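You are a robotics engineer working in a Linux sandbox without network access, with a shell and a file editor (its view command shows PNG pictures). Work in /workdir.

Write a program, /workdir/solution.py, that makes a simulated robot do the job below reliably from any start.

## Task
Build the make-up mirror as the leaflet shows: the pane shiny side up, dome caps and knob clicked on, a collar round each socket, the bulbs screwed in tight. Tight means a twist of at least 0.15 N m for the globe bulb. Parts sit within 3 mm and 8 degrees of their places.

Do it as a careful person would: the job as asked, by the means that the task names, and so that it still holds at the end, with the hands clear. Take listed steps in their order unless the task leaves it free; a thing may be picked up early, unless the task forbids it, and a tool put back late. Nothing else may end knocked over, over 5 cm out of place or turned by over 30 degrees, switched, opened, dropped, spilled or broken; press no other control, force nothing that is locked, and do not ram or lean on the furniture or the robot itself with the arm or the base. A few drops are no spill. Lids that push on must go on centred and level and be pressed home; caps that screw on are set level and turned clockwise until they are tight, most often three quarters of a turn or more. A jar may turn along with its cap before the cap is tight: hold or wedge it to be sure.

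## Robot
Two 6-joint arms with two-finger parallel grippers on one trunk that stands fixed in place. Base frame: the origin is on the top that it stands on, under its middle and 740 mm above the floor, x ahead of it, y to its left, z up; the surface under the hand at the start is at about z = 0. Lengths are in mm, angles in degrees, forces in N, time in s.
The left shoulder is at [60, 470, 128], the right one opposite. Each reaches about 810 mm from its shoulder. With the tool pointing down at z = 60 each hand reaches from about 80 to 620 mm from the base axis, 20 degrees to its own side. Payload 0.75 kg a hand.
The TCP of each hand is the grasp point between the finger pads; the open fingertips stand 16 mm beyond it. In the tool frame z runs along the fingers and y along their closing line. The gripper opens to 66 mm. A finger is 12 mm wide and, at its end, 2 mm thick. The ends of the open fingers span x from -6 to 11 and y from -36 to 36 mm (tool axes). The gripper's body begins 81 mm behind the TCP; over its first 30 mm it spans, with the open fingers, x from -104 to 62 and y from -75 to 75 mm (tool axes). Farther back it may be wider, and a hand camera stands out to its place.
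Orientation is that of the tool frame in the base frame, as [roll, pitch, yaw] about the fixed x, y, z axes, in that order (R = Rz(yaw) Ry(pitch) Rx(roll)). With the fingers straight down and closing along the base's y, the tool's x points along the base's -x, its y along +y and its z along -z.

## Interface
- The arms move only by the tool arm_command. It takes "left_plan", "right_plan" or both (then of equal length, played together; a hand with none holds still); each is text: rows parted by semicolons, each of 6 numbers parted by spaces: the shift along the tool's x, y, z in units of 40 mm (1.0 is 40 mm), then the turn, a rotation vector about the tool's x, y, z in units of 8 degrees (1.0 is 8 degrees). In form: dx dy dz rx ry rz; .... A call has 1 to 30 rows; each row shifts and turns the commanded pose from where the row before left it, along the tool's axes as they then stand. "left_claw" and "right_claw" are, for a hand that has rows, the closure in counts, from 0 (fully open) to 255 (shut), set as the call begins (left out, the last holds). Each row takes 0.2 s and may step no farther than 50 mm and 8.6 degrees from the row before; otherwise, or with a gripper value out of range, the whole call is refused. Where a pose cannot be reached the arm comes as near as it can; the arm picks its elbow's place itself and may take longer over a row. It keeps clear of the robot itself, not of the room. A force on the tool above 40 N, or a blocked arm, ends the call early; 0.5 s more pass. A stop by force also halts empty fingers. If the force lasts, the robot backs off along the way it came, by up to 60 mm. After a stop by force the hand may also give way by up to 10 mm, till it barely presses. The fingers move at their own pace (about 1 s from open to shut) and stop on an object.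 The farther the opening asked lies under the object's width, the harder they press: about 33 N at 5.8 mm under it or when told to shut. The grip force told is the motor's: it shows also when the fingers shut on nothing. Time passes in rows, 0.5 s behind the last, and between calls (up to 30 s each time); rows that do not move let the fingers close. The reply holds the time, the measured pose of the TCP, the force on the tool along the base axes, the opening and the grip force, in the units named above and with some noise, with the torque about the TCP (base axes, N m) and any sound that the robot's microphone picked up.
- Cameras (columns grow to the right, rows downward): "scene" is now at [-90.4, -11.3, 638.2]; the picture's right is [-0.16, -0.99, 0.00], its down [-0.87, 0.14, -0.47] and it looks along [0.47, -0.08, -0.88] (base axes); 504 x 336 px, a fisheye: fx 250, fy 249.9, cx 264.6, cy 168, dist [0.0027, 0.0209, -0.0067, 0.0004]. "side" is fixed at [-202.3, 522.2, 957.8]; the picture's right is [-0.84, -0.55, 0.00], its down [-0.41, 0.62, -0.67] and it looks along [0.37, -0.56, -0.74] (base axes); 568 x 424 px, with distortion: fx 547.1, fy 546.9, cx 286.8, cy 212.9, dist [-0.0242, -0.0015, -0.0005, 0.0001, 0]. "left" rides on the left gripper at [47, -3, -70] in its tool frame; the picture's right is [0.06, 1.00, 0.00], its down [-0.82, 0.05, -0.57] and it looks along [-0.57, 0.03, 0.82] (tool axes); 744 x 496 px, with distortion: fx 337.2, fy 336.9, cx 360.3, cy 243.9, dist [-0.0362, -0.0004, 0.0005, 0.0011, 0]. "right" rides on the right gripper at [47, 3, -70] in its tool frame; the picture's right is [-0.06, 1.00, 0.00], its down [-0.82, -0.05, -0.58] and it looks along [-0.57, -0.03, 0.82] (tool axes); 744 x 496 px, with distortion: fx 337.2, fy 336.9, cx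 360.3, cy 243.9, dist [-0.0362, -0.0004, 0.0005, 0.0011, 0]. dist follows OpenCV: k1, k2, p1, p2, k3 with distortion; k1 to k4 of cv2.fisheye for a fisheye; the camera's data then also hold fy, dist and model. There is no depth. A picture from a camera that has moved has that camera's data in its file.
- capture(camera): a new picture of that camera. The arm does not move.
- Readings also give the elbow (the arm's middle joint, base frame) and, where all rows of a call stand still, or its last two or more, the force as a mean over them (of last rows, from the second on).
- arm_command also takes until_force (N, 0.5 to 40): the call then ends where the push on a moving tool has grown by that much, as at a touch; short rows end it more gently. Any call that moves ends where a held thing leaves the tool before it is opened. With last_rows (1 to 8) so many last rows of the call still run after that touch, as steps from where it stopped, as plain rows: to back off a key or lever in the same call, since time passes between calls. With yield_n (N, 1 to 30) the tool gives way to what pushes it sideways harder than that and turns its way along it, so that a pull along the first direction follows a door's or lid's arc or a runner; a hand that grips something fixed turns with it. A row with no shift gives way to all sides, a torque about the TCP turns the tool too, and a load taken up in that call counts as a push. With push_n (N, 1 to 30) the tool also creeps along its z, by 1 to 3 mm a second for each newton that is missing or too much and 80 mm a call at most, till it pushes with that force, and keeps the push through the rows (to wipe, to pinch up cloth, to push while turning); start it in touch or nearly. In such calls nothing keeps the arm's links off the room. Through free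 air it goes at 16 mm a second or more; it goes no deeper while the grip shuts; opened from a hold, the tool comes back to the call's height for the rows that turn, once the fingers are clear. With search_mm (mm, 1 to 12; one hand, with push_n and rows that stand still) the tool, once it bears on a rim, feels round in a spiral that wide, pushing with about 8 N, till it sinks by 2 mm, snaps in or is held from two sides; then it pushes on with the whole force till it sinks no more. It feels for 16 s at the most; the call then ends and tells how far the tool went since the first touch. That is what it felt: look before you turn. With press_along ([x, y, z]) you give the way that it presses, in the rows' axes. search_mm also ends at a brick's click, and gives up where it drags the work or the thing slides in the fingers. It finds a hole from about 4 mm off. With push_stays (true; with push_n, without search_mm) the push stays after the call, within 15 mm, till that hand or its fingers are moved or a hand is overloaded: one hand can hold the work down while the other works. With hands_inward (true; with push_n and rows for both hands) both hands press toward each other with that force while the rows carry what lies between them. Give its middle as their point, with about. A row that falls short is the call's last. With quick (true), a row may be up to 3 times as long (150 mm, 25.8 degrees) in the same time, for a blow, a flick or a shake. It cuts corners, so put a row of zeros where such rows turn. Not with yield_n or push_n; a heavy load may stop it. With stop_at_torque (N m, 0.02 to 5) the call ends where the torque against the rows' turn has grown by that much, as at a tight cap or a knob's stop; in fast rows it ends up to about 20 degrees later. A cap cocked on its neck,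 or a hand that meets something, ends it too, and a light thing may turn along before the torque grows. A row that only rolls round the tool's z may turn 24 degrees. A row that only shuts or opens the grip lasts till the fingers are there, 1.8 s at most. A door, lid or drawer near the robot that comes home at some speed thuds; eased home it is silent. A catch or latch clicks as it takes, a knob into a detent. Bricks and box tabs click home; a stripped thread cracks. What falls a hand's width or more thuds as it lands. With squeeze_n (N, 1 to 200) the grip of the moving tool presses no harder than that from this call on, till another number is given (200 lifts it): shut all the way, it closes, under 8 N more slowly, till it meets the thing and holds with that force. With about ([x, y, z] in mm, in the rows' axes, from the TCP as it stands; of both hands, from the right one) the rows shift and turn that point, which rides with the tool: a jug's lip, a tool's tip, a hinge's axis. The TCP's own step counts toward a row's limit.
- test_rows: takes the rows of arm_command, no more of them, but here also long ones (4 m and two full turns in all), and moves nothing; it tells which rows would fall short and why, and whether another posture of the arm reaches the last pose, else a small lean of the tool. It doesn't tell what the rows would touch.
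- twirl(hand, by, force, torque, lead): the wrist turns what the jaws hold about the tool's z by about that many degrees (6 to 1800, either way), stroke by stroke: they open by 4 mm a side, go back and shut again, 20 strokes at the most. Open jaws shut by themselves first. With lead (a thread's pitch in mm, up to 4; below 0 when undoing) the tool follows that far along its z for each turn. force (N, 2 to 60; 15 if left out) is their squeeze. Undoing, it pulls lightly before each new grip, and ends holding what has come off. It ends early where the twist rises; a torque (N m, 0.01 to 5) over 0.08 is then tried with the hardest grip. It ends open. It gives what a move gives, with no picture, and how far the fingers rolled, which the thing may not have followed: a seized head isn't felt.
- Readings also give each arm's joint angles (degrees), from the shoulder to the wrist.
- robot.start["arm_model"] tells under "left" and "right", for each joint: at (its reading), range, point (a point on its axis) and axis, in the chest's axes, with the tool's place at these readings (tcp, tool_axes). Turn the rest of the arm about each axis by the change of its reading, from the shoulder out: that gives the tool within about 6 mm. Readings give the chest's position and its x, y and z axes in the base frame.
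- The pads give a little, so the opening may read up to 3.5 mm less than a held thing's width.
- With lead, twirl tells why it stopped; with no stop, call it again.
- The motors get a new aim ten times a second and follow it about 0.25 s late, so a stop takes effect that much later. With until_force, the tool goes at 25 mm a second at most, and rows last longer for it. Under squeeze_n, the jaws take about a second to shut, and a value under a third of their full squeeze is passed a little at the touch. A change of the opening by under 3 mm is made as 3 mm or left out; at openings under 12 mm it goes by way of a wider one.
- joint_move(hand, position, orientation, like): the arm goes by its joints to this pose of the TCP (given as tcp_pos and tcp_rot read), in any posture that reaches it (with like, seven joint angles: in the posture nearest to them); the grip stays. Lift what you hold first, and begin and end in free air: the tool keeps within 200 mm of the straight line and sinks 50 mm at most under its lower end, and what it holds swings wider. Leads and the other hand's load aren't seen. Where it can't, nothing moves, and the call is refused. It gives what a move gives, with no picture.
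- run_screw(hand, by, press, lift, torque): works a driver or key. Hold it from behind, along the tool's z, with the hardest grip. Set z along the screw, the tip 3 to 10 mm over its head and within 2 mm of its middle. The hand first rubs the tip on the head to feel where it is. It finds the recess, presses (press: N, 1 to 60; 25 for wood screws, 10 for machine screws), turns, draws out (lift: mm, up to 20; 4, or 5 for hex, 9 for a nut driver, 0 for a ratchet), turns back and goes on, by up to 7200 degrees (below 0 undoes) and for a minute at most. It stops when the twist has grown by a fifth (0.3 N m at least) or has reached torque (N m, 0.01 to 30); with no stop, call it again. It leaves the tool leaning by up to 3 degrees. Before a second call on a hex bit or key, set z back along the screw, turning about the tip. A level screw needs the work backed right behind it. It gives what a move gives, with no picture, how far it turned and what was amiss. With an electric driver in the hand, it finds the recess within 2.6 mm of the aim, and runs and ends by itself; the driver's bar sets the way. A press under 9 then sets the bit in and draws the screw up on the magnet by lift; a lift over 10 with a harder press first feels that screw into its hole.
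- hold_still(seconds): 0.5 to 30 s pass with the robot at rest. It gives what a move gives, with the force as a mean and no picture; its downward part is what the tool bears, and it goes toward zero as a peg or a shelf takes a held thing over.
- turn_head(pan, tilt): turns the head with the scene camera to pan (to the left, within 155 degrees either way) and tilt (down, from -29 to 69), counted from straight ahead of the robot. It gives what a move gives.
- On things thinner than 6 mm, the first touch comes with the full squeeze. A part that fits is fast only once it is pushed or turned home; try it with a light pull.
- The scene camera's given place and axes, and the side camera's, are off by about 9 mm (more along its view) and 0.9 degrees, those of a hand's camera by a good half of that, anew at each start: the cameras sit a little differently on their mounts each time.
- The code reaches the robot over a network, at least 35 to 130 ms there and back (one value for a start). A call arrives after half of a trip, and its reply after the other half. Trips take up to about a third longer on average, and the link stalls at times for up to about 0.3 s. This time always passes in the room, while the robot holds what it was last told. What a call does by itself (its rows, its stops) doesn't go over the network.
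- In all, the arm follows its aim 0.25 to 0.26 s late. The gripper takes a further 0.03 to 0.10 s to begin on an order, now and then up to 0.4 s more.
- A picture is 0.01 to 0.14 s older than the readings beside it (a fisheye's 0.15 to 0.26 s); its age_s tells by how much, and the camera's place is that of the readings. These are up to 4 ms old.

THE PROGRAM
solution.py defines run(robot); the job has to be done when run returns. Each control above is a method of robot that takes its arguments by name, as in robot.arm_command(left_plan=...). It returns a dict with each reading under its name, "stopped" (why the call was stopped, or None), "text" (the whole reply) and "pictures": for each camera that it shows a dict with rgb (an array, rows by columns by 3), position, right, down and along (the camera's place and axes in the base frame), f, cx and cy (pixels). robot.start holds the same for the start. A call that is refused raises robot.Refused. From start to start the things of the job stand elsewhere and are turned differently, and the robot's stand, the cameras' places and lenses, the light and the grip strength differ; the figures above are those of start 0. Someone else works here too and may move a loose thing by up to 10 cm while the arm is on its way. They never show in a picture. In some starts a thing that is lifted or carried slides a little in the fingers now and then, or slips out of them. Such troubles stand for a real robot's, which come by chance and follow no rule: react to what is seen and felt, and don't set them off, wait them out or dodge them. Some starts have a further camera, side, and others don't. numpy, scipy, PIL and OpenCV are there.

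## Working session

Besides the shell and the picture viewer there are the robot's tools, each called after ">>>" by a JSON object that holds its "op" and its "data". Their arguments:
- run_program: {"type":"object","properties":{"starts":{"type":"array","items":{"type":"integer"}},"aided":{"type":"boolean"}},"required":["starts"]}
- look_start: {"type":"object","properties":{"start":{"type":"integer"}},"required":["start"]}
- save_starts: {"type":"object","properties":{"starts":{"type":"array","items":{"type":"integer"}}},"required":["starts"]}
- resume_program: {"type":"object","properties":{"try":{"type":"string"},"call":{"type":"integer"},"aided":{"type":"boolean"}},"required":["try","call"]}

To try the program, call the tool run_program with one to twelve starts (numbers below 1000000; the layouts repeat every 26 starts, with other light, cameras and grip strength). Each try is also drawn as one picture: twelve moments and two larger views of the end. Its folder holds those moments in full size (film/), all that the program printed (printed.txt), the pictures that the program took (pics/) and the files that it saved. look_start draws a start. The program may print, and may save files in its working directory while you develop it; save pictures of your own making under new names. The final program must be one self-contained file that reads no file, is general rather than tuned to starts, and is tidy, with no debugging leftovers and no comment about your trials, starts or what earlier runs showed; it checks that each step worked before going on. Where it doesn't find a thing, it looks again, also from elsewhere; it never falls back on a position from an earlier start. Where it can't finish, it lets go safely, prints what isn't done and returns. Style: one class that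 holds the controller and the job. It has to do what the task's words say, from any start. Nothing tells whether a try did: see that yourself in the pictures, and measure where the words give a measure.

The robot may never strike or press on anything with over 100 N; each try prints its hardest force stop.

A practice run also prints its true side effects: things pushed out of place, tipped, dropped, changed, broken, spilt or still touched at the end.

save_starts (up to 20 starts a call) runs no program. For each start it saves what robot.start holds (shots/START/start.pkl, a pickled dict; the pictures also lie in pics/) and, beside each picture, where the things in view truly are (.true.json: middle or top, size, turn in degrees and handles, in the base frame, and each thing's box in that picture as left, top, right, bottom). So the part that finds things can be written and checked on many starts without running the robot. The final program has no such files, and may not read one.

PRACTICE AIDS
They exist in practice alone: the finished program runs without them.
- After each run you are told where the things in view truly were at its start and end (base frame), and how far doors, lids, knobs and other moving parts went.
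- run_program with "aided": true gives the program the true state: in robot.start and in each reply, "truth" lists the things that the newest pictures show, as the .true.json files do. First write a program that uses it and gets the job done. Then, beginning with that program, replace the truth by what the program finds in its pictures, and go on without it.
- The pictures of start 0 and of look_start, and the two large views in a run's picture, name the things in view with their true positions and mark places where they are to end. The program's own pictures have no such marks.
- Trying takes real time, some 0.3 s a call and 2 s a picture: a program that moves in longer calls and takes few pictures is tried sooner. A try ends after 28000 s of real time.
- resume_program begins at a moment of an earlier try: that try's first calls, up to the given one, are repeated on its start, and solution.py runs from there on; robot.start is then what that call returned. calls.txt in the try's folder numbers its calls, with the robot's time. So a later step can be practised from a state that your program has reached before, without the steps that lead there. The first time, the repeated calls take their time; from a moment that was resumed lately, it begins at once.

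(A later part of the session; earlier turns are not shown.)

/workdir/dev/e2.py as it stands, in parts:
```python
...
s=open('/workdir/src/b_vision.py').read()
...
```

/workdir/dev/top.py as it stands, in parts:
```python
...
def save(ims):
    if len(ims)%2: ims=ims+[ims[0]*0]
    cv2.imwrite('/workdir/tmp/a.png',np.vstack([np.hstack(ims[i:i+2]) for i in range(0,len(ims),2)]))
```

View /workdir/tmp/ends.png

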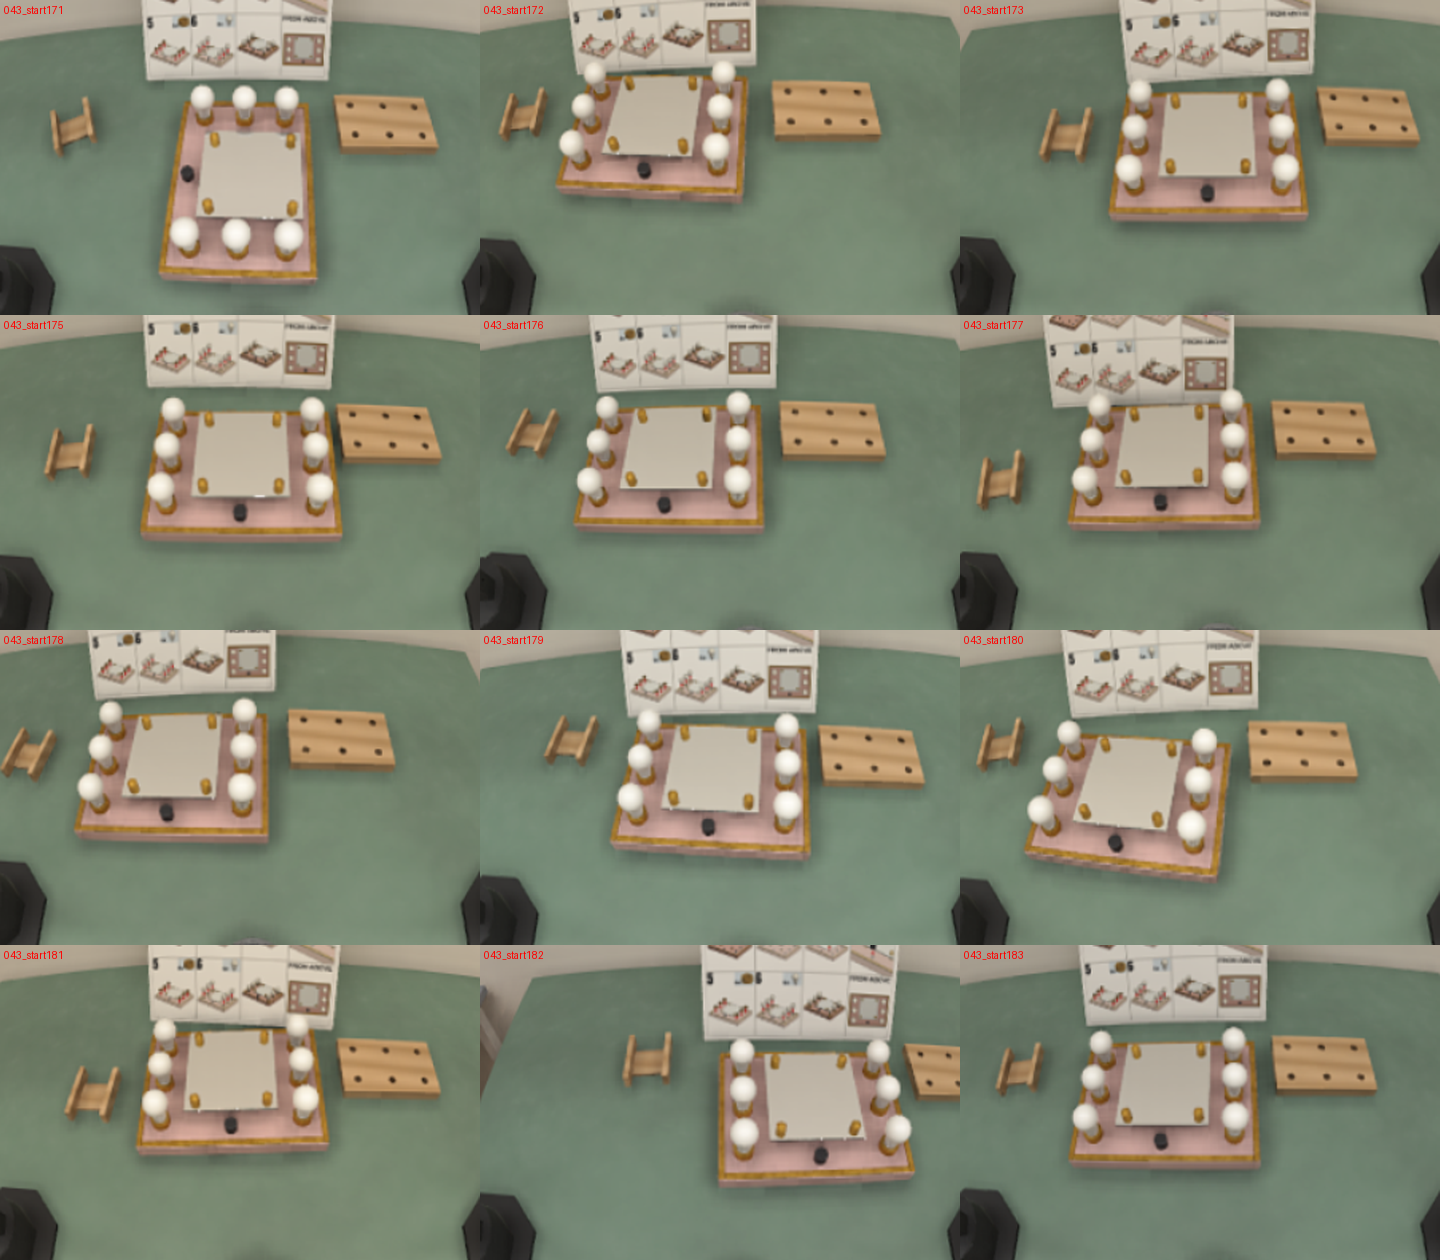

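```bash
cd /workdir; cat src/e_parts.py
```

```text
    # ---- Choosing grasps ----

    def best(self, arm, tools, blocks, width, back=(0, 0, 0), up=0, near=None):
        """Costs of tool poses that are reached from a pose `back` along the tool and `up`."""
        q, before = self.joints(arm, tools), self.joints(arm, lifted(tools @ shift(*back), up))
        leeway = self.leeway(arm, q)
        q[~(np.minimum(leeway, self.leeway(arm, before)) > 1).all(1) | (abs(q - before).max(1) > 50)] = np.nan
        cost = self.crowding(arm, q, blocks, width)
        before[~np.isfinite(cost)] = np.nan
        cost += self.crowding(arm, before, blocks, width) / 2 + self.unease(tools)
        strain = np.maximum(8 - leeway, 0) @ (1, 1, 1, 1, 2, 1) / 4 + abs(q[:, 3]) / 60
        strain += np.maximum(55 - q[:, 2], 0) / 9 + np.maximum(41 - q[:, 2], 0) / 2
        effort = self.effort(arm.q if near is None else near, q)
        return np.nan_to_num(cost + strain, nan=np.inf, posinf=np.inf) + effort / 4

    @staticmethod
    def grasp_poses(part, width, cramped):
        """Tool poses that hold a part between the fingertips, and the tilt of each; more where it is cramped."""
        kind, upright, facing = part.kind, part.pose[2, 2], bearing(part.pose[:3, 2])
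        headings, tilts = facing + np.arange(0, 360, 5 if cramped else 10), np.arange(-56, 57, 8)
        if kind is BULB:
            slopes = (0, -12, 12, -22, 22, -30, 30) if cramped else (0,)
            tools, tilts = tool_poses(part.pose[:3, 3], (3.8, 0, 7), headings, tilts, slopes)
            tools[:, 2, 3] += np.clip(6 - fingers_lowest(tools, width), 0, 3)
            return tools, tilts
        if abs(upright) < 0.85:
            middle = carry(part.pose, (0, 0, 9.5))
            skews, slopes = ((0, -12, 12, -24, 24), (0, -12, 12, -22, 22)) if cramped else ((0, -15, 15), (0,))
            headings = facing + np.add.outer((0, 90, 180, 270), skews).ravel()
            tools, tilts = tool_poses(middle, (3.8, 0, 11.7), headings, tilts, slopes)
            tools[:, 2, 3] += np.maximum(middle[2] - kind.radius + 1.5 - fingers_lowest(tools, width), 0)
            return tools, tilts
        foot = carry(part.pose, (0, 0, kind.height * (upright < 0)))
        tools, tilts = tool_poses(foot, (3.8, 0, 11.7), headings, tilts, (0, -10, 10) if cramped else (0,))
        tools[:, 2, 3] += foot[2] + (3 if kind is COLLAR or cramped else 4.5) - fingers_lowest(tools, width)
        return tools, tilts

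    def grasps(self, arm, part, to_fit, cramped=False):
        """The best grasp at each tilt, as records of cost, tool pose, opening and the part's pose in the tool."""
        kind = part.kind
        width = min(2 * kind.radius + (20 if not cramped else 9 if abs(part.pose[2, 2]) > 0.85 else 11), OPEN_WIDTH)
        tools, tilts = self.grasp_poses(part, width, cramped)
        grips, blocks = inv(tools) @ part.pose, self.obstacles(skip=part)
        extra, askew = abs(tilts) / (12 if kind is COLLAR else 25), abs(grips[:, 1, 2])
        if kind is BULB:
            blocks += part_blocks(BULB, part.pose)[1:]
            slant = slant_of(grips)
            extra += np.maximum(6 - fingers_lowest(tools, width), 0)
            extra[askew > (0.55 if cramped else 0.35)] = np.inf
            if to_fit or lean_of(part.pose) < 30:
                extra = abs(slant - 38) / 8 + np.maximum(slant - 46, 0) / 2 + 8 * askew
                extra[(slant < 26) | (slant > 60) | (askew > 0.35)] = np.inf
        else:
            extra += np.where(askew < 0.7, 4 * askew, 2 + 4 * np.sqrt(1 - np.minimum(askew, 1) ** 2))
            extra[to_fit & ((grips[:, 2, 2] > -0.45) | (askew > 0.7))] = np.inf
        cost = np.full(len(tools), np.inf)
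        tried = np.isfinite(extra)
        if tried.any():
            cost[tried] = extra[tried] + self.best(arm, tools[tried], blocks, width, (0, 0, -HOVER))
            cost[np.isnan(self.joints(arm, lifted(tools, 25))).any(1)] = np.inf
        picks = [np.where(tilts == tilt, cost, np.inf).argmin() for tilt in set(tilts[np.isfinite(cost)])]
        return by_cost(Record(arm=arm, part=part, cost=cost[i], tool=tools[i], width=width,
                              grip=squared(kind, grips[i])) for i in picks)

    def open_seats(self, kind):
        return [seat for seat in range(len(kind.seats))
                if not any(part.kind is kind and part.seat == seat for part in self.fitted)]

    def insertion(self, arm, part, grip, near=None):
        """The best open seat and the tool pose with the part in it; None if the arm reaches none with this grip."""
        if grip[2, 2] > -0.45 or part.kind is BULB and slant_of(grip) < BASE_IN_SIGHT:
            return None
        kind, blocks, places = part.kind, self.obstacles(skip=part), []
        edge_on = 0 if kind is BULB else 40 * max(-grip[0, 2] - 0.55, 0)  # a low camera measures part and seat badly
        strays = self.loose_blocks(skip=part)
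        for seat in self.open_seats(kind):
            point = self.on_frame(kind.seats[seat], kind.seated + THREAD_LENGTH * (kind is BULB))
            if not strays or distance_to(strays, point[None])[0] > kind.radius + 1:
                tools = placements(grip, point, 0)
                cost = self.best(arm, tools, blocks, 2 * kind.radius + 10, up=kind.entry - kind.seated + 20, near=near)
                places.append(Record(cost=cost.min() + edge_on, tool=tools[cost.argmin()], seat=seat))
        return cheapest(places)

    def direct_plan(self, arm, part, limit=np.inf):
        """The best grasp from which the same arm can fit the part; None if there is none under the limit."""
        best = None
        for grasp in self.grasps(arm, part, True)[:8]:
            if grasp.cost < limit:
                place = self.insertion(arm, part, grasp.grip, self.joints(arm, grasp.tool))
                if place and grasp.cost + place.cost < limit:
                    limit = grasp.cost + place.cost
                    best = Record(cost=limit, grasp=grasp, lay=None)
        return best

    @staticmethod
    def resting_leans(kind, grip):
        """How a part can be laid down from a grip, best first: bulbs lying, others upright, sideways or overturned."""
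        if kind is BULB:
            return [LYING_LEAN]
        return [0, 90] if grip[2, 2] < -0.62 else [90, 180]

    def resting_places(self, arm, part, lean):
        """Free places on the table where this arm may lay a part, for itself or the other arm to fit it from there."""
        kind, blocks, places = part.kind, self.obstacles(skip=part), []
        spots = np.array([(x, y, 8) for x in range(90, 600, 20) for y in range(-600, 601, 20)], float)
        room = distance_to(blocks, spots) - kind.radius
        depth, tilts = (7, (32, 44, 56)) if kind is BULB else (19.5, (0, 20, 40))
        usual = tool_poses(np.zeros(3), (3.8, 0, depth), [0], tilts)[0]
        takers = [taker for taker in self.arms if any(self.insertion(taker, part, inv(tool)) for tool in usual)]
        for taker in takers or [arm]:
            reach = np.array([norm(spots[:, :2] - each.base[:2, 3], axis=1) for each in (arm, taker)])
            awkward = np.maximum(reach - 480, 0).sum(0) / 80 + np.maximum(300 - reach, 0).sum(0) / 40
            awkward += 30 / np.maximum(room, 1) + norm(spots - self.frame[:3, 3], axis=1) / 1000
            awkward[room < 16] = np.inf
            for _ in range(7):
                if np.isfinite(awkward.min()):
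                    spot = spots[awkward.argmin()]
                    awkward[norm(spots - spot, axis=1) < 55] = np.inf
                    outward = bearing(spot - taker.base[:3, 3])
                    height = {0: 0, 180: kind.height}.get(lean, kind.radius)
                    for turn in range(90, 271, 20) if lean % 180 else (0,):
                        M = pose(spin(2, outward + turn) @ spin(1, lean), (spot[0], spot[1], height))
                        if kind is not BULB or distance_to(blocks, carry(M, [(0, 0, -32), (0, 0, -55)])).min() > 24:
                            places.append(Record(arm=taker, kind=kind, pose=M, onward=None))
        return places

    def onward_cost(self, place):
        """What it takes to fit a part from a resting place, at once or after laying it down once more."""
        plan = self.direct_plan(place.arm, place)
        if plan:
            return plan.cost
        return DEAD_END - 2 * min(len(self.grasps(place.arm, place, False)), 10)

    def laying(self, arm, part, grip, places, near=None, steeper=0):
        """The best tool pose in which to lay a held part down at one of these places; its cost includes the fitting.

        steeper: by so much a bulb stands up on its base when it is let go.
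        """
        blocks, lays = self.obstacles(skip=part), []
        for place in places:
            lean = lean_of(place.pose) - steeper
            tools = placements(grip, place.pose[:3, 3], lean)
            if 1 < lean < 179:
                turn = bearing(place.pose[:3, 2]) - bearing(tools[0, :3, :3] @ grip[:3, 2])
                tools = placements(grip, place.pose[:3, 3], lean, [turn])
            width = 2 * part.kind.radius + 10
            drop = max(1.5 - fingers_lowest(tools[0], width), 0.8 * BULB_LENGTH * np.radians(steeper))
            cost = self.best(arm, lifted(tools, drop), blocks, width, up=40, near=near) + drop ** 2 / 8
            lays.append(Record(cost=cost.min(), tool=lifted(tools[cost.argmin()], drop), place=place))
        lays = by_cost(lays)
        known, self.loose = self.loose, [other for other in self.loose if other is not part]
        for lay in lays:
            if lay.place.onward is None:
                lay.place.onward = self.onward_cost(lay.place)
            lay.cost += lay.place.onward
        self.loose = known
        return cheapest(lays)

    def relay_plan(self, parts, cramped):
        """The best way to move a part to where an arm can take it and fit it."""
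        plans, places = [], {}
        for part in parts:
            for arm in self.arms:
                for grasp in self.grasps(arm, part, False, cramped)[:6 if part.pose[2, 2] > 0.85 else 15]:
                    for lean in self.resting_leans(part.kind, grasp.grip)[:1 + cramped]:
                        if grasp.cost + RELAY_COST < min((plan.cost for plan in plans), default=np.inf):
                            key = arm.name, lean
                            places[key] = places.get(key) or self.resting_places(arm, part, lean)
                            lay = self.laying(arm, part, grasp.grip, places[key], self.joints(arm, grasp.tool))
                            if lay:
                                plans.append(Record(cost=grasp.cost + lay.cost + RELAY_COST, grasp=grasp, lay=lay))
        return cheapest(plans)

    def plan(self, kind):
        """Which part of a kind to take next and how, and where to lay it down if it has to change hands or grips.

        Parts on or beside the frame come first, since what is fitted later would be in the way of taking them.
        None if no part can be taken where it lies.
        """
        parts = self.lying_about(kind)
        if not parts:
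            raise RuntimeError("a %s is not to be found" % kind.name)
        away = distance_to([block(self.frame, FRAME_HALF, 200)], np.array([part.pose[:3, 3] for part in parts]))
        for reach in 0, 90 if kind is BULB else 0, np.inf:
            group, best = [part for part, distance in zip(parts, away) if distance < reach], None
            for part, arm in itertools.product(group, self.arms):
                best = self.direct_plan(arm, part, best.cost if best else np.inf) or best
            if best is None or best.cost > RELAY_COST + 6:
                best = cheapest([plan for plan in (best, self.relay_plan(group, False)) if plan])
            best = best or self.relay_plan(group, True)
            if best and (best.cost < 16 or reach == np.inf):
                return best
        return None

    def hooks(self, arm, part):
        """Tool poses with one tip of the open fingers in an upright collar."""
        blocks, hooks = self.obstacles(skip=part), []
        mouth = carry(part.pose, (0, 0, COLLAR.height - HOOK_DEPTH))
        for side, short, (x, tilts) in itertools.product((-1, 1), (0, 5), ((8.8, range(65)), (-1, range(-52, 0, 2)))):
            tip = np.array([x, side * (OPEN_WIDTH / 2 + 7), 15.5 + short])
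            tools, tilts = tool_poses(mouth, tip, range(0, 360, 2), tilts)
            cost = self.best(arm, tools, blocks, OPEN_WIDTH, up=30) + abs(tilts) / 12 + short
            hooks += [Record(arm=arm, tip=tip, tool=tools[i], width=OPEN_WIDTH, slack=8, cost=cost[i])
                      for i in np.argsort(cost)[:3] if cost[i] < np.inf]
        return hooks

    def shoves(self, arm, part, direction):
        """Tool poses with the fingertips low behind a part, best side by side and a little apart."""
        kind, middle, tip, shoves = part.kind, self.middle(part), np.array([3.8, 0, 13.5]), []
        for width, slack in itertools.product((kind.radius, 0), (7, 14, 45)):
            behind = middle - (kind.radius + 5 + slack) * direction
            tools, tilts = tool_poses(behind, tip, bearing(direction) + np.arange(0, 360, 30), range(-56, 57, 8))
            tools[:, 2, 3] += middle[2] - kind.radius * 0.7 - fingers_lowest(tools, width)
            cost = self.best(arm, tools, self.obstacles(), width, up=40) + abs(tilts) / 25 + slack / 20
            cost += 4 * abs(tools[:, :3, 1] @ direction) if width else 3
            cost[tools[:, :3, 2] @ direction < -0.4] = np.inf
            shoves += [Record(arm=arm, tip=tip, tool=tools[i], width=width, slack=slack, cost=cost[i])
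                       for i in np.argsort(cost)[:5] if cost[i] < np.inf]
        return shoves

    def drag_plans(self, part, length):
        """Ways to pull or push a part this far, to where it can be taken."""
        kind, blocks, plans = part.kind, self.obstacles(skip=part), []
        hookable = kind is COLLAR and lean_of(part.pose) < 15
        hooks = [hook for arm in self.arms if hookable for hook in self.hooks(arm, part)]
        for direction in ring(1, (0, 0, 0), 12) @ self.frame[:3, :3].T:
            way = np.outer(np.linspace(0.2, 1, 5), direction)
            moved = Record(kind=kind, pose=pose(at=length * direction) @ part.pose)
            free = distance_to(blocks, self.middle(part) + length * way).min() > 0.6 * kind.radius
            grasp = cheapest(grasp for arm in self.arms if free for grasp in self.grasps(arm, moved, False, True))
            if grasp is None:
                continue
            for start in hooks + [shove for arm in self.arms for shove in self.shoves(arm, part, direction)]:
                plan = Record(**vars(start), part=part, moved=moved, way=(length + start.slack) * direction)
                tools = pose(at=(length + start.slack) * way) @ start.tool
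                plan.cost += self.best(start.arm, tools, blocks, start.width, up=30).max() + grasp.cost
                plan.cost += 6 * max(direction @ -start.tool[:3, 2], 0)  # a tip that is drawn backward may ride up
                plans.append(plan)
        return plans

    # ---- Handling the small parts ----

    def track(self, view, kind, starts, spread, pivot=None):
        """The best fit of a part from several starts, trying no more once one fits well."""
        tries = []
        for start in starts:
            tries.append(self.fit_part(view, kind, start, spread, pivot))
            if tries[-1].share > 0.8:
                break
        return best_fit(tries)

    def find_again(self, view, part):
        """The record of a loose part, renewed from a close view."""
        kind, part.doubt = part.kind, np.inf
        self.observe(view)
        for new in self.loose:
            if new.kind is kind and new.doubt < 1000 and norm((new.pose - part.pose)[:3, 3]) < 25:
                return new
        if any(other is part for other in self.loose):
            if kind is BULB:
                seen = self.fit_bulb(view, part.pose[:3, 3])
            else:
                starts = [pose(at=step * view.pose[:3, 1]) @ part.pose for step in (0, 3, -3)]
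                seen = self.track(view, kind, starts, (4, 4, 2, 5, 5, 0))
            if seen.share > (0.48 if kind is BULB else 0.6) and seen.whole > 0.4:
                part.pose, part.doubt = seen.pose, 500
                return part
        self.forget(part)
        raise RuntimeError("the %s is no longer where it was" % kind.name)

    def close_in(self, plan, start, width):
        """Look at a plan's part from this pose near it; gives the part and the plan's tool pose as they are then.

        The tool pose is None if the part lies otherwise than the plan had it.
        """
        arm, planned = plan.arm, plan.part.pose
        self.park(self.other(arm))
        self.travel(arm, self.joints(arm, start), width)
        part = self.find_again(self.look(arm), plan.part)
        tool = pose(at=(part.pose - planned)[:3, 3]) @ plan.tool
        crowding = self.crowding(arm, self.joints(arm, tool[None]), self.obstacles(skip=part), width, margin=0)[0]
        return part, tool if crowding < np.inf and part.pose[:3, 2] @ planned[:3, 2] > np.cos(np.radians(9)) else None

    def drag_out(self, parts):
        """Pull or push one of these parts, which no grasp reaches, into the open."""
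        for length in 47, 100, 160:
            plan = cheapest(plan for part in parts for plan in self.drag_plans(part, length))
            if plan:
                break
        else:
            raise RuntimeError("no way is found to take a %s and fit it" % parts[0].kind.name)
        arm, part, tool, hooked = plan.arm, plan.part, plan.tool, plan.width == OPEN_WIDTH
        if hooked:
            part, tool = self.close_in(plan, lifted(tool, 30), plan.width)
        else:
            self.park(self.other(arm))
            self.travel(arm, self.joints(arm, lifted(tool, 40)), plan.width)
        if tool is not None:
            self.settle(arm, lifted(tool, 12), plan.tip, 2, 3)
            self.settle(arm, lifted(tool, 2), plan.tip, 2, 1.5)
            if hooked:
                self.press(arm, 1.5, 6)
            self.glide(arm, pose(at=plan.way) @ self.tool(arm), pace=0.15)
            self.rise(arm, 40)
            part.pose, part.doubt = plan.moved.pose, 1000
            self.glance(arm, self.middle(part), 260)

    def pick(self, grasp):
        """Look at the part from close by, take it and lift it; false if it lies otherwise than the plan had it."""
        arm, kind, width = grasp.arm, grasp.part.kind, grasp.width
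        part, tool = self.close_in(grasp, grasp.tool @ shift(0, 0, -HOVER), width)
        if tool is None:
            return False
        point = carry(inv(tool), part.pose[:3, 3])
        try:
            self.settle(arm, tool @ shift(0, 0, -20), point, 2.5, 4)
            self.settle(arm, tool, point, *((1.8, 3) if kind is BULB else (1.3, 1.3)))
            held = Record(kind=kind, grip=squared(kind, inv(self.tool(arm)) @ part.pose), origin=part.pose, tries=0)
            self.set_fingers(arm, 0, squeeze_n=FULL_SQUEEZE)
            self.forget(part)
            if not self.holds(arm, span(kind, held.grip)):
                raise RuntimeError("the fingers closed to %.0f mm, not on the %s" % (arm.width, kind.name))
        except RuntimeError:
            self.set_fingers(arm, width)
            self.glide(arm, tool @ shift(0, 0, -HOVER))  # going straight up might scoop the part
            raise
        arm.held = held
        self.rise(arm, 55)
        return True

    @staticmethod
    def holds(arm, size=None):
        """Whether the fingers have stopped on a thing of this size, or else on what the hand is taken to hold."""
        size = size or span(arm.held.kind, arm.held.grip)
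        return abs(arm.width - size + 1.5) < min(size / 2, 4.5)

    def measure_grip(self, arm, view):
        """Find how the held part lies in the fingers now; gives the pieces of its body."""
        kind = arm.held.kind
        if not self.holds(arm):
            raise RuntimeError("the %s has slipped out" % kind.name)
        start = view.tool @ arm.held.grip
        pivot = pose(view.tool[:3, :3], centre(kind, start))
        spread = (3, 0.7, 3, 6, 10, 6) if kind is BULB else (2, 0.5, 2, 2, 4, 2 * (kind is COLLAR))

        def fit_from(slides, turns):
            moves = [pose(spin(1, turn), (x, 0, z)) for x, z in slides for turn in turns]
            return self.track(view, kind, [pivot @ move @ inv(pivot) @ start for move in moves], spread, pivot)

        seen = fit_from([(0, 0), (0, 4), (4, 0), (-4, 0), (0, -4), (0, 8)], [0])
        if seen.share <= (0.6 if kind is CAP else 0.8):  # a cap's outline hardly shows a turn
            slides = [(0, 0)] + [(-4, 5), (4, 5)] * (kind is BULB)
            seen = best_fit([seen, fit_from(slides, (12, -12, 25, -25, 40, -40, 60, -60))])
        seen = self.righted(view, seen, spread, pivot)
        if seen.share < 0.5:
            raise RuntimeError("the %s is not seen well in the fingers" % kind.name)
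        arm.held.grip = inv(view.tool) @ seen.pose
        if kind is BULB and abs(slant_of(arm.held.grip)) < BASE_IN_SIGHT:  # the base is somewhere behind the globe
            arm.held.grip = pose(spin(1, 165), arm.held.grip[:3, 3])
        return self.bodies(view, kind, seen.pose)

    def aim(self, arm, place):
        """Measure both the frame and the grip over a seat, and give the tool pose with the part at the seat's entry."""
        kind, view = arm.held.kind, self.look(arm)
        frame = self.measure_frame(view, self.measure_grip(arm, view))
        R = turn_onto(place.tool[:3, :3] @ arm.held.grip[:3, 2], frame[:3, 2]) @ place.tool[:3, :3]
        return pose(R, carry(frame, np.r_[kind.seats[place.seat], kind.entry]) - R @ arm.held.grip[:3, 3])

    def let_go(self, arm):
        self.set_fingers(arm, 2 * arm.held.kind.radius + 12)
        arm.held = None
        self.rise(arm, HOVER)

    def click(self, arm, point):
        """Push down harder and harder until a snap is heard, and let up again.

        Each joint is led by just what it gives, so that the tool neither leans nor pushes sideways.
        """
        leads = forward(arm.q - np.outer(CLICK_FORCES, joint_give(arm.q + arm.offset, point)))[0]
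        lowest, step = carry(self.tool(arm), point)[2] - 6, 0
        while not self.snapped and step + 1 < len(leads) and carry(self.tool(arm), point)[2] > lowest:
            if self.command(arm, rows_between(leads[step:step + 2]) + [np.zeros(6)] * 2)["stopped"]:
                return
            step += 1
        self.command(arm, rows_between(leads[step::-1]) + [np.zeros(6)])

    def hover(self, arm, tool):
        """Joint angles with the held part over its seat, drawn back so that it hides little of the seat."""
        kind, grip = arm.held.kind, arm.held.grip
        above = lifted(tool, kind.entry + 20 - (tool @ grip)[2, 3])
        back = -unit(above[:3, 0] * (1, 1, 0)) * kind.radius * (kind is not BULB)
        q = self.joints(arm, pose(at=np.outer((1, 0.5, 0), back)) @ above)
        free = np.isfinite(self.crowding(arm, q, self.obstacles(), arm.width))
        return q[free.argmax() if free.any() else -1]

    def insert(self, arm, place):
        """Feel the held part into its seat and let go of it; caps and the knob are pressed until they click.

        A part that has turned in the fingers is kept for a new plan.
        """
        kind = arm.held.kind
        bottom, clicks = kind.seated + THREAD_LENGTH * (kind is BULB), kind is CAP or kind is KNOB
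        entry = place.tool
        for _ in range(2):
            self.travel(arm, self.hover(arm, entry))
            entry = self.aim(arm, place)
            turn = norm(untwist(inv(entry) @ self.tool(arm))[3:])
            if turn > 10:
                return
            if turn < 4:
                break

        def offset():
            return (self.load_pose(arm) - entry @ arm.held.grip)[:3, 3]

        def sinks(force, rows, **options):
            self.press(arm, force, rows, **options)
            if bottom + 3 < kind.entry + offset()[2] < kind.entry - 2.5:
                self.press(arm, 4, 12)
            return kind.entry + offset()[2] < kind.engaged

        self.snapped = False
        ahead = -unit(entry[:3, 0] * (1, 1, 0))
        stretch = 2.5 if kind is BULB else 1  # how far off a bulb's base is from the camera is hard to see
        for step in PECKS @ [stretch * ahead, spin(2, 90) @ ahead]:
            aimed = pose(at=step) @ entry
            self.glide(arm, lifted(aimed, 9))
            self.settle(arm, lifted(aimed, 1.8), arm.held.grip[:3, 3], 0.5, 1)
            self.glide(arm, lifted(aimed, -2), pace=0.05)
            if sinks(3, 8):
                break
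        else:
            if kind is not BULB:
                sinks(4, 5, search_mm=4)
        entered = kind.entry + offset()[2] < kind.engaged and norm(offset()[:2]) < (5 if clicks else 9)
        if entered and clicks:
            self.click(arm, arm.held.grip[:3, 3])
        if not self.snapped and (not entered or clicks and norm(offset()[:2]) > 4):
            raise RuntimeError("the %s does not enter its seat" % kind.name)
        part = self.note_fitted(kind, place.seat, bottom)
        self.let_go(arm)
        part.done = clicks and self.snapped
        if kind is not BULB and not part.done:
            self.inspect(arm, self.look(arm), part)

    def inspect(self, arm, view, part):
        """See how a part lies that was left at its seat. It is done, or gets pressed home, or counts as loose again."""
        kind = part.kind
        frame = self.measure_frame(view, self.bodies(view, kind, self.seat_pose(part)))
        home = frame @ shift(*kind.seats[part.seat], kind.seated)
        traces = partial(body_traces, kind=kind)
        seen = best_fit([fit(view, traces, lifted(home, up), (0.5, 0.5, 2, 1, 1, 0), (6, 4, 3, 2)) for up in (0, 3, 6)])
        off = carry(inv(home), seen.pose[:3, 3]) if seen.share > 0.6 and seen.count > 15 else np.full(3, np.inf)
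        part.tries += 1
        if norm(off[:2]) < 2.5 and lean_of(seen.pose) < 6:
            if off[2] < 2.5 and (kind is COLLAR or part.tries > 2):
                part.done = True
                return
            if kind is not COLLAR and off[2] < kind.engaged - kind.seated + 1 and part.tries < 3:
                return self.push_home(arm, part, carry(home, (0, 0, off[2] + kind.height)))
        leans = [pose(spin(2, yaw) @ spin(1, lean)) for lean in (15, 30) for yaw in range(0, 360, 45)]
        starts = [lifted(home, up) @ shift(0, 0, 8) @ M @ shift(0, 0, -8) for M in [np.eye(4)] + leans
                  for up in np.linspace(0, kind.entry - kind.seated, 3)]
        seen = self.track(view, kind, starts, (3, 3, 3, 6, 6, 0))
        if seen.share > 0.65 and seen.whole > 0.4:
            self.loose.append(Record(kind=kind, pose=seen.pose, doubt=500))
        elif part.tries < 4 and overlap(view, home, kind, (view.masks[kind.colour] - 0.3) * (view.hidden == 0)) >= 0:
            raise RuntimeError("it is not clear whether the %s is home" % kind.name)
        self.unfit(part)
        raise RuntimeError("the %s is not home in its seat" % kind.name)

    def note_fitted(self, kind, seat, height):
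        self.fitted.append(Record(kind=kind, seat=seat, height=height, done=False, tries=0))
        return self.fitted[-1]

    def unfit(self, part):
        self.fitted = [other for other in self.fitted if other is not part]

    def push_home(self, arm, part, top):
        """Press on the top of a cap or the knob with the shut fingertips."""
        tip = FINGER_CORNERS.mean(0)
        tools, tilts = tool_poses(top + (0, 0, 3), tip, range(0, 360, 15), range(-24, 37, 6))
        cost = self.best(arm, tools, self.obstacles(skip=part), 0, up=20) + abs(tilts) / 6
        if cost.min() == np.inf:
            raise RuntimeError("the %s cannot be pressed from above" % part.kind.name)
        tool = tools[cost.argmin()]
        lowest = min(FINGER_CORNERS * (1, 0, 1), key=lambda corner: tool[2, :3] @ corner)
        tool = tool @ pose(at=tip - lowest)
        self.snapped = False
        self.travel(arm, self.joints(arm, lifted(tool, 20)), 0)
        self.settle(arm, tool, lowest, 0.7, 1.5)
        self.press(arm, 3, 4)
        self.click(arm, lowest)
        part.done = self.snapped
        self.rise(arm, 30)

    def laying_held(self, arm, places):
        for steeper in (0, 14, 28) if arm.held.kind is BULB else (0,):
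            lay = self.laying(arm, arm.held, arm.held.grip, places, steeper=steeper)
            if lay:
                return lay
        return None

    def lay_down(self, arm, lay):
        """Set the held part down on the table, once the place is seen to be free and the grip to be fit for it."""
        kind, target = arm.held.kind, lay.place.pose
        self.travel(arm, self.joints(arm, lifted(lay.tool, 40)))
        view = self.look(arm)
        self.observe(self.hiding(view, self.measure_grip(arm, view), 6))
        lay = self.laying_held(arm, [lay.place])
        if lay is None or distance_to(self.obstacles(), target[None, :3, 3])[0] < kind.radius + 6:
            raise RuntimeError("the %s cannot be laid down here" % kind.name)
        self.travel(arm, self.joints(arm, lifted(lay.tool, 25)))
        self.settle(arm, lifted(lay.tool, 7), arm.held.grip[:3, 3], 3, 2)
        self.press(arm, 1.5, 6)
        laid = pose(target[:3, :3], np.r_[self.load_pose(arm)[:2, 3], target[2, 3]])
        self.loose.append(Record(kind=kind, pose=laid, doubt=1000))
        self.let_go(arm)
        self.observe(self.look(arm))
```

```bash
cd /workdir; cat runs/043_start171/printed.txt; grep -n "capture\|twirl" runs/043_start171/calls.txt | awk -F'[: ]' '{printf "%s(%s) ", $2, $3}' | fold -w 200 | head -20; ls runs/043_start171/pics/*.png | sed 's/.*\///' | tr '\n' ' '; cat dev/pics.py
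```

```text
the left arm was stopped: stopped in row 6 (left hand): the held thing left the tool; the commanded pose is now the measured one
the dome cap does not enter its seat
the dome cap does not enter its seat
the dome cap does not enter its seat
the dome cap does not enter its seat
The mirror is built.
4(7.8) 6(12.7) 8(15.2) 10(20.1) 12(23.0) 14(25.5) 16(29.8) 18(35.7) 20(38.1) 22(40.7) 24(43.5) 26(47.3) 28(51.1) 30(54.5) 32(59.5) 35(66.3) 37(69.7) 39(73.8) 41(76.5) 43(79.4) 45(83.9) 47(87.6) 49(92.
2) 52(97.4) 54(104.6) 62(128.8) 66(134.3) 72(142.9) 75(147.1) 85(168.6) 87(171.5) 93(181.2) 104(197.5) 111(209.2) 113(211.8) 115(214.2) 121(224.1) 123(226.3) 179(337.7) 238(448.9) 294(553.2) 354(663.9
) 360(671.8) 362(674.4) 368(684.0) 378(699.0) 384(712.2) 398(735.6) 404(747.1) 406(749.5) 418(768.9) 424(779.0) 439(804.8) 445(814.0) 457(832.0) 459(835.0) 465(845.2) 473(858.2) 475(863.0) 482(876.5) 
491(891.2) 493(895.3) 499(905.8) 524(947.2) 526(953.1) 532(966.6) 560(1011.8) 562(1016.0) 568(1030.1) 576(1043.0) 578(1050.9) 580(1057.2) 586(1068.0) 592(1076.1) 594(1079.4) 600(1091.4) 610(1111.2) 61
2(1113.4) 643(1177.0) 646(1182.7) 652(1194.5) 660(1207.5) 662(1209.8) 708(1291.7) 711(1296.8) 717(1308.1) 732(1336.3) 736(1342.3) 770(1411.5) 774(1421.2) 780(1433.0) 795(1461.2) 797(1463.4) 842(1544.7
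) 846(1554.5) 852(1566.3) 866(1593.8) 868(1595.9) 893(1654.6) 897(1666.0) 903(1676.6) 909(1684.8) 911(1687.4) 917(1700.5) 928(1722.3) 930(1724.5) 992(1835.3) 000_left.png 000_right.png 000_scene.png 000_side.png 005_scene.png 007_left.png 010_left.png 012_left.png 015_left.png 018_left.png 020_left.png 023_left.png 025_left.png 028_left.png 030_left.png 033_left.png 035_left.png 038_left.png 041_left.png 045_right.png 047_right.png 050_right.png 052_right.png 055_right.png 057_right.png 060_right.png 062_right.png 066_left.png 069_left.png 080_right.png 084_right.png 091_right.png 095_right.png 1058_left.png 107_left.png 109_left.png 116_left.png 129_left.png 137_left.png 139_left.png 141_left.png 148_left.png 150_left.png 213_left.png 277_left.png 337_left.png 400_left.png 406_left.png 408_left.png 415_left.png 425_left.png 432_left.png 446_left.png 452_left.png 454_left.png 467_left.png 473_left.png 489_right.png 495_right.png 507_right.png 510_right.png 516_right.png 524_right.png 526_right.png 533_right.png 543_right.png 545_right.png 551_right.png 577_right.png 579_right.png 585_right.png 614_right.png 616_right.png 623_right.png 631_right.png 633_right.png 635_right.png 641_right.png 647_right.png 649_right.png 656_right.png 666_right.png 668_right.png 700_right.png 703_right.png 709_right.png 717_right.png 720_right.png 767_right.png 770_right.png 776_right.png 791_left.png 795_left.png 830_left.png 835_right.png 841_right.png 856_left.png 858_left.png 904_left.png 908_right.png 914_right.png 929_left.png 931_left.png 957_left.png 961_right.png 967_right.png 973_right.png 975_right.png 981_right.png 992_left.png 994_left.png """pics.py run:call[:x0,y0,x1,y1] ... -> tmp/a.png (nearest capture at or before call)"""
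from h import *
ims=[];C={}
for a in sys.argv[1:]:
    p=a.split(':'); L=C.setdefault(p[0],load(p[0]) if p[0] not in C else None); n=int(p[1])
    while L[n][0]!='capture': n-=1
    im=cv2.imread(L[n][2]['file'])
    if len(p)>2:
        x0,y0,x1,y1=map(int,p[2].split(',')); im=im[y0:y1,x0:x1]; z=min(744/im.shape[1],496/im.shape[0]); im=cv2.resize(im,None,fx=z,fy=z,interpolation=cv2.INTER_CUBIC)
    im=cv2.copyMakeBorder(im[:496,:744],0,max(496-im.shape[0],0),0,max(744-im.shape[1],0),0); cv2.putText(im,'%s c%d'%(p[0],n),(5,20),0,.6,(0,255,255),2); ims.append(im)
if len(ims)%2 and len(ims)>1: ims.append(ims[0]*0)
cv2.imwrite('/workdir/tmp/a.png',np.vstack([np.hstack(ims[i:i+2]) for i in range(0,len(ims),2)]))
```

```bash
cd /workdir; python - <<'E'
from PIL import Image, ImageDraw
fs=['139_left','141_left','148_left','150_left','213_left','277_left','337_left','400_left']
S=Image.new('RGB',(744*2,496*4))
for i,f in enumerate(fs):
    im=Image.open('runs/043_start171/pics/%s.png'%f).convert('RGB'); ImageDraw.Draw(im).text((4,4),f,fill=(255,0,0))
    S.paste(im,(744*(i%2),496*(i//2)))
S.save('tmp/a.png')
E
sed -n 110,185p runs/043_start171/calls.txt | tr '\n' ';'; cat runs/043_start171/pics/150_left.json
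```

```text
110 209.1 s arm_command;111 209.2 s capture;112 211.7 s arm_command;113 211.8 s capture;114 214.1 s arm_command;115 214.2 s capture;116 216.4 s arm_command;117 218.3 s arm_command;118 219.7 s arm_command;119 221.5 s arm_command;120 224.0 s arm_command;121 224.1 s capture;122 226.2 s arm_command;123 226.3 s capture;124 227.8 s arm_command;125 229.7 s arm_command;126 231.3 s arm_command;127 233.5 s arm_command;128 234.9 s arm_command;129 236.7 s arm_command;130 238.3 s arm_command;131 240.6 s arm_command;132 242.0 s arm_command;133 243.8 s arm_command;134 245.4 s arm_command;135 247.0 s arm_command;136 249.2 s arm_command;137 250.6 s arm_command;138 252.5 s arm_command;139 254.1 s arm_command;140 256.3 s arm_command;141 257.7 s arm_command;142 259.9 s arm_command;143 261.5 s arm_command;144 263.2 s arm_command;145 264.8 s arm_command;146 266.4 s arm_command;147 268.0 s arm_command;148 269.6 s arm_command;149 271.8 s arm_command;150 273.2 s arm_command;151 275.1 s arm_command;152 276.7 s arm_command;153 278.3 s arm_command;154 279.9 s arm_command;155 282.1 s arm_command;156 283.5 s arm_command;157 285.3 s arm_command;158 287.1 s arm_command;159 288.7 s arm_command;160 290.3 s arm_command;161 291.9 s arm_command;162 294.1 s arm_command;163 295.5 s arm_command;164 297.3 s arm_command;165 298.9 s arm_command;166 300.5 s arm_command;167 302.1 s arm_command;168 304.4 s arm_command;169 305.8 s arm_command;170 307.7 s arm_command;171 309.3 s arm_command;172 310.9 s arm_command;173 312.5 s arm_command;174 314.1 s arm_command;175 316.3 s arm_command;176 333.9 s arm_command;177 335.6 s arm_command;178 337.6 s arm_command;179 337.7 s capture;180 339.2 s arm_command;181 341.0 s arm_command;182 342.6 s arm_command;183 344.8 s arm_command;184 346.3 s arm_command;185 348.2 s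 arm_command;{"position": [222.0, 87.0, 182.5], "right": [0.9144, 0.4028, 0.0398], "down": [0.3692, -0.8705, 0.3257], "along": [0.1659, -0.2831, -0.9447], "f": 337.2, "cx": 360.3, "cy": 243.9, "fy": 336.9, "dist": [-0.0362, -0.0004, 0.0005, 0.0011, 0], "model": "radial", "age_s": 0.047}
```

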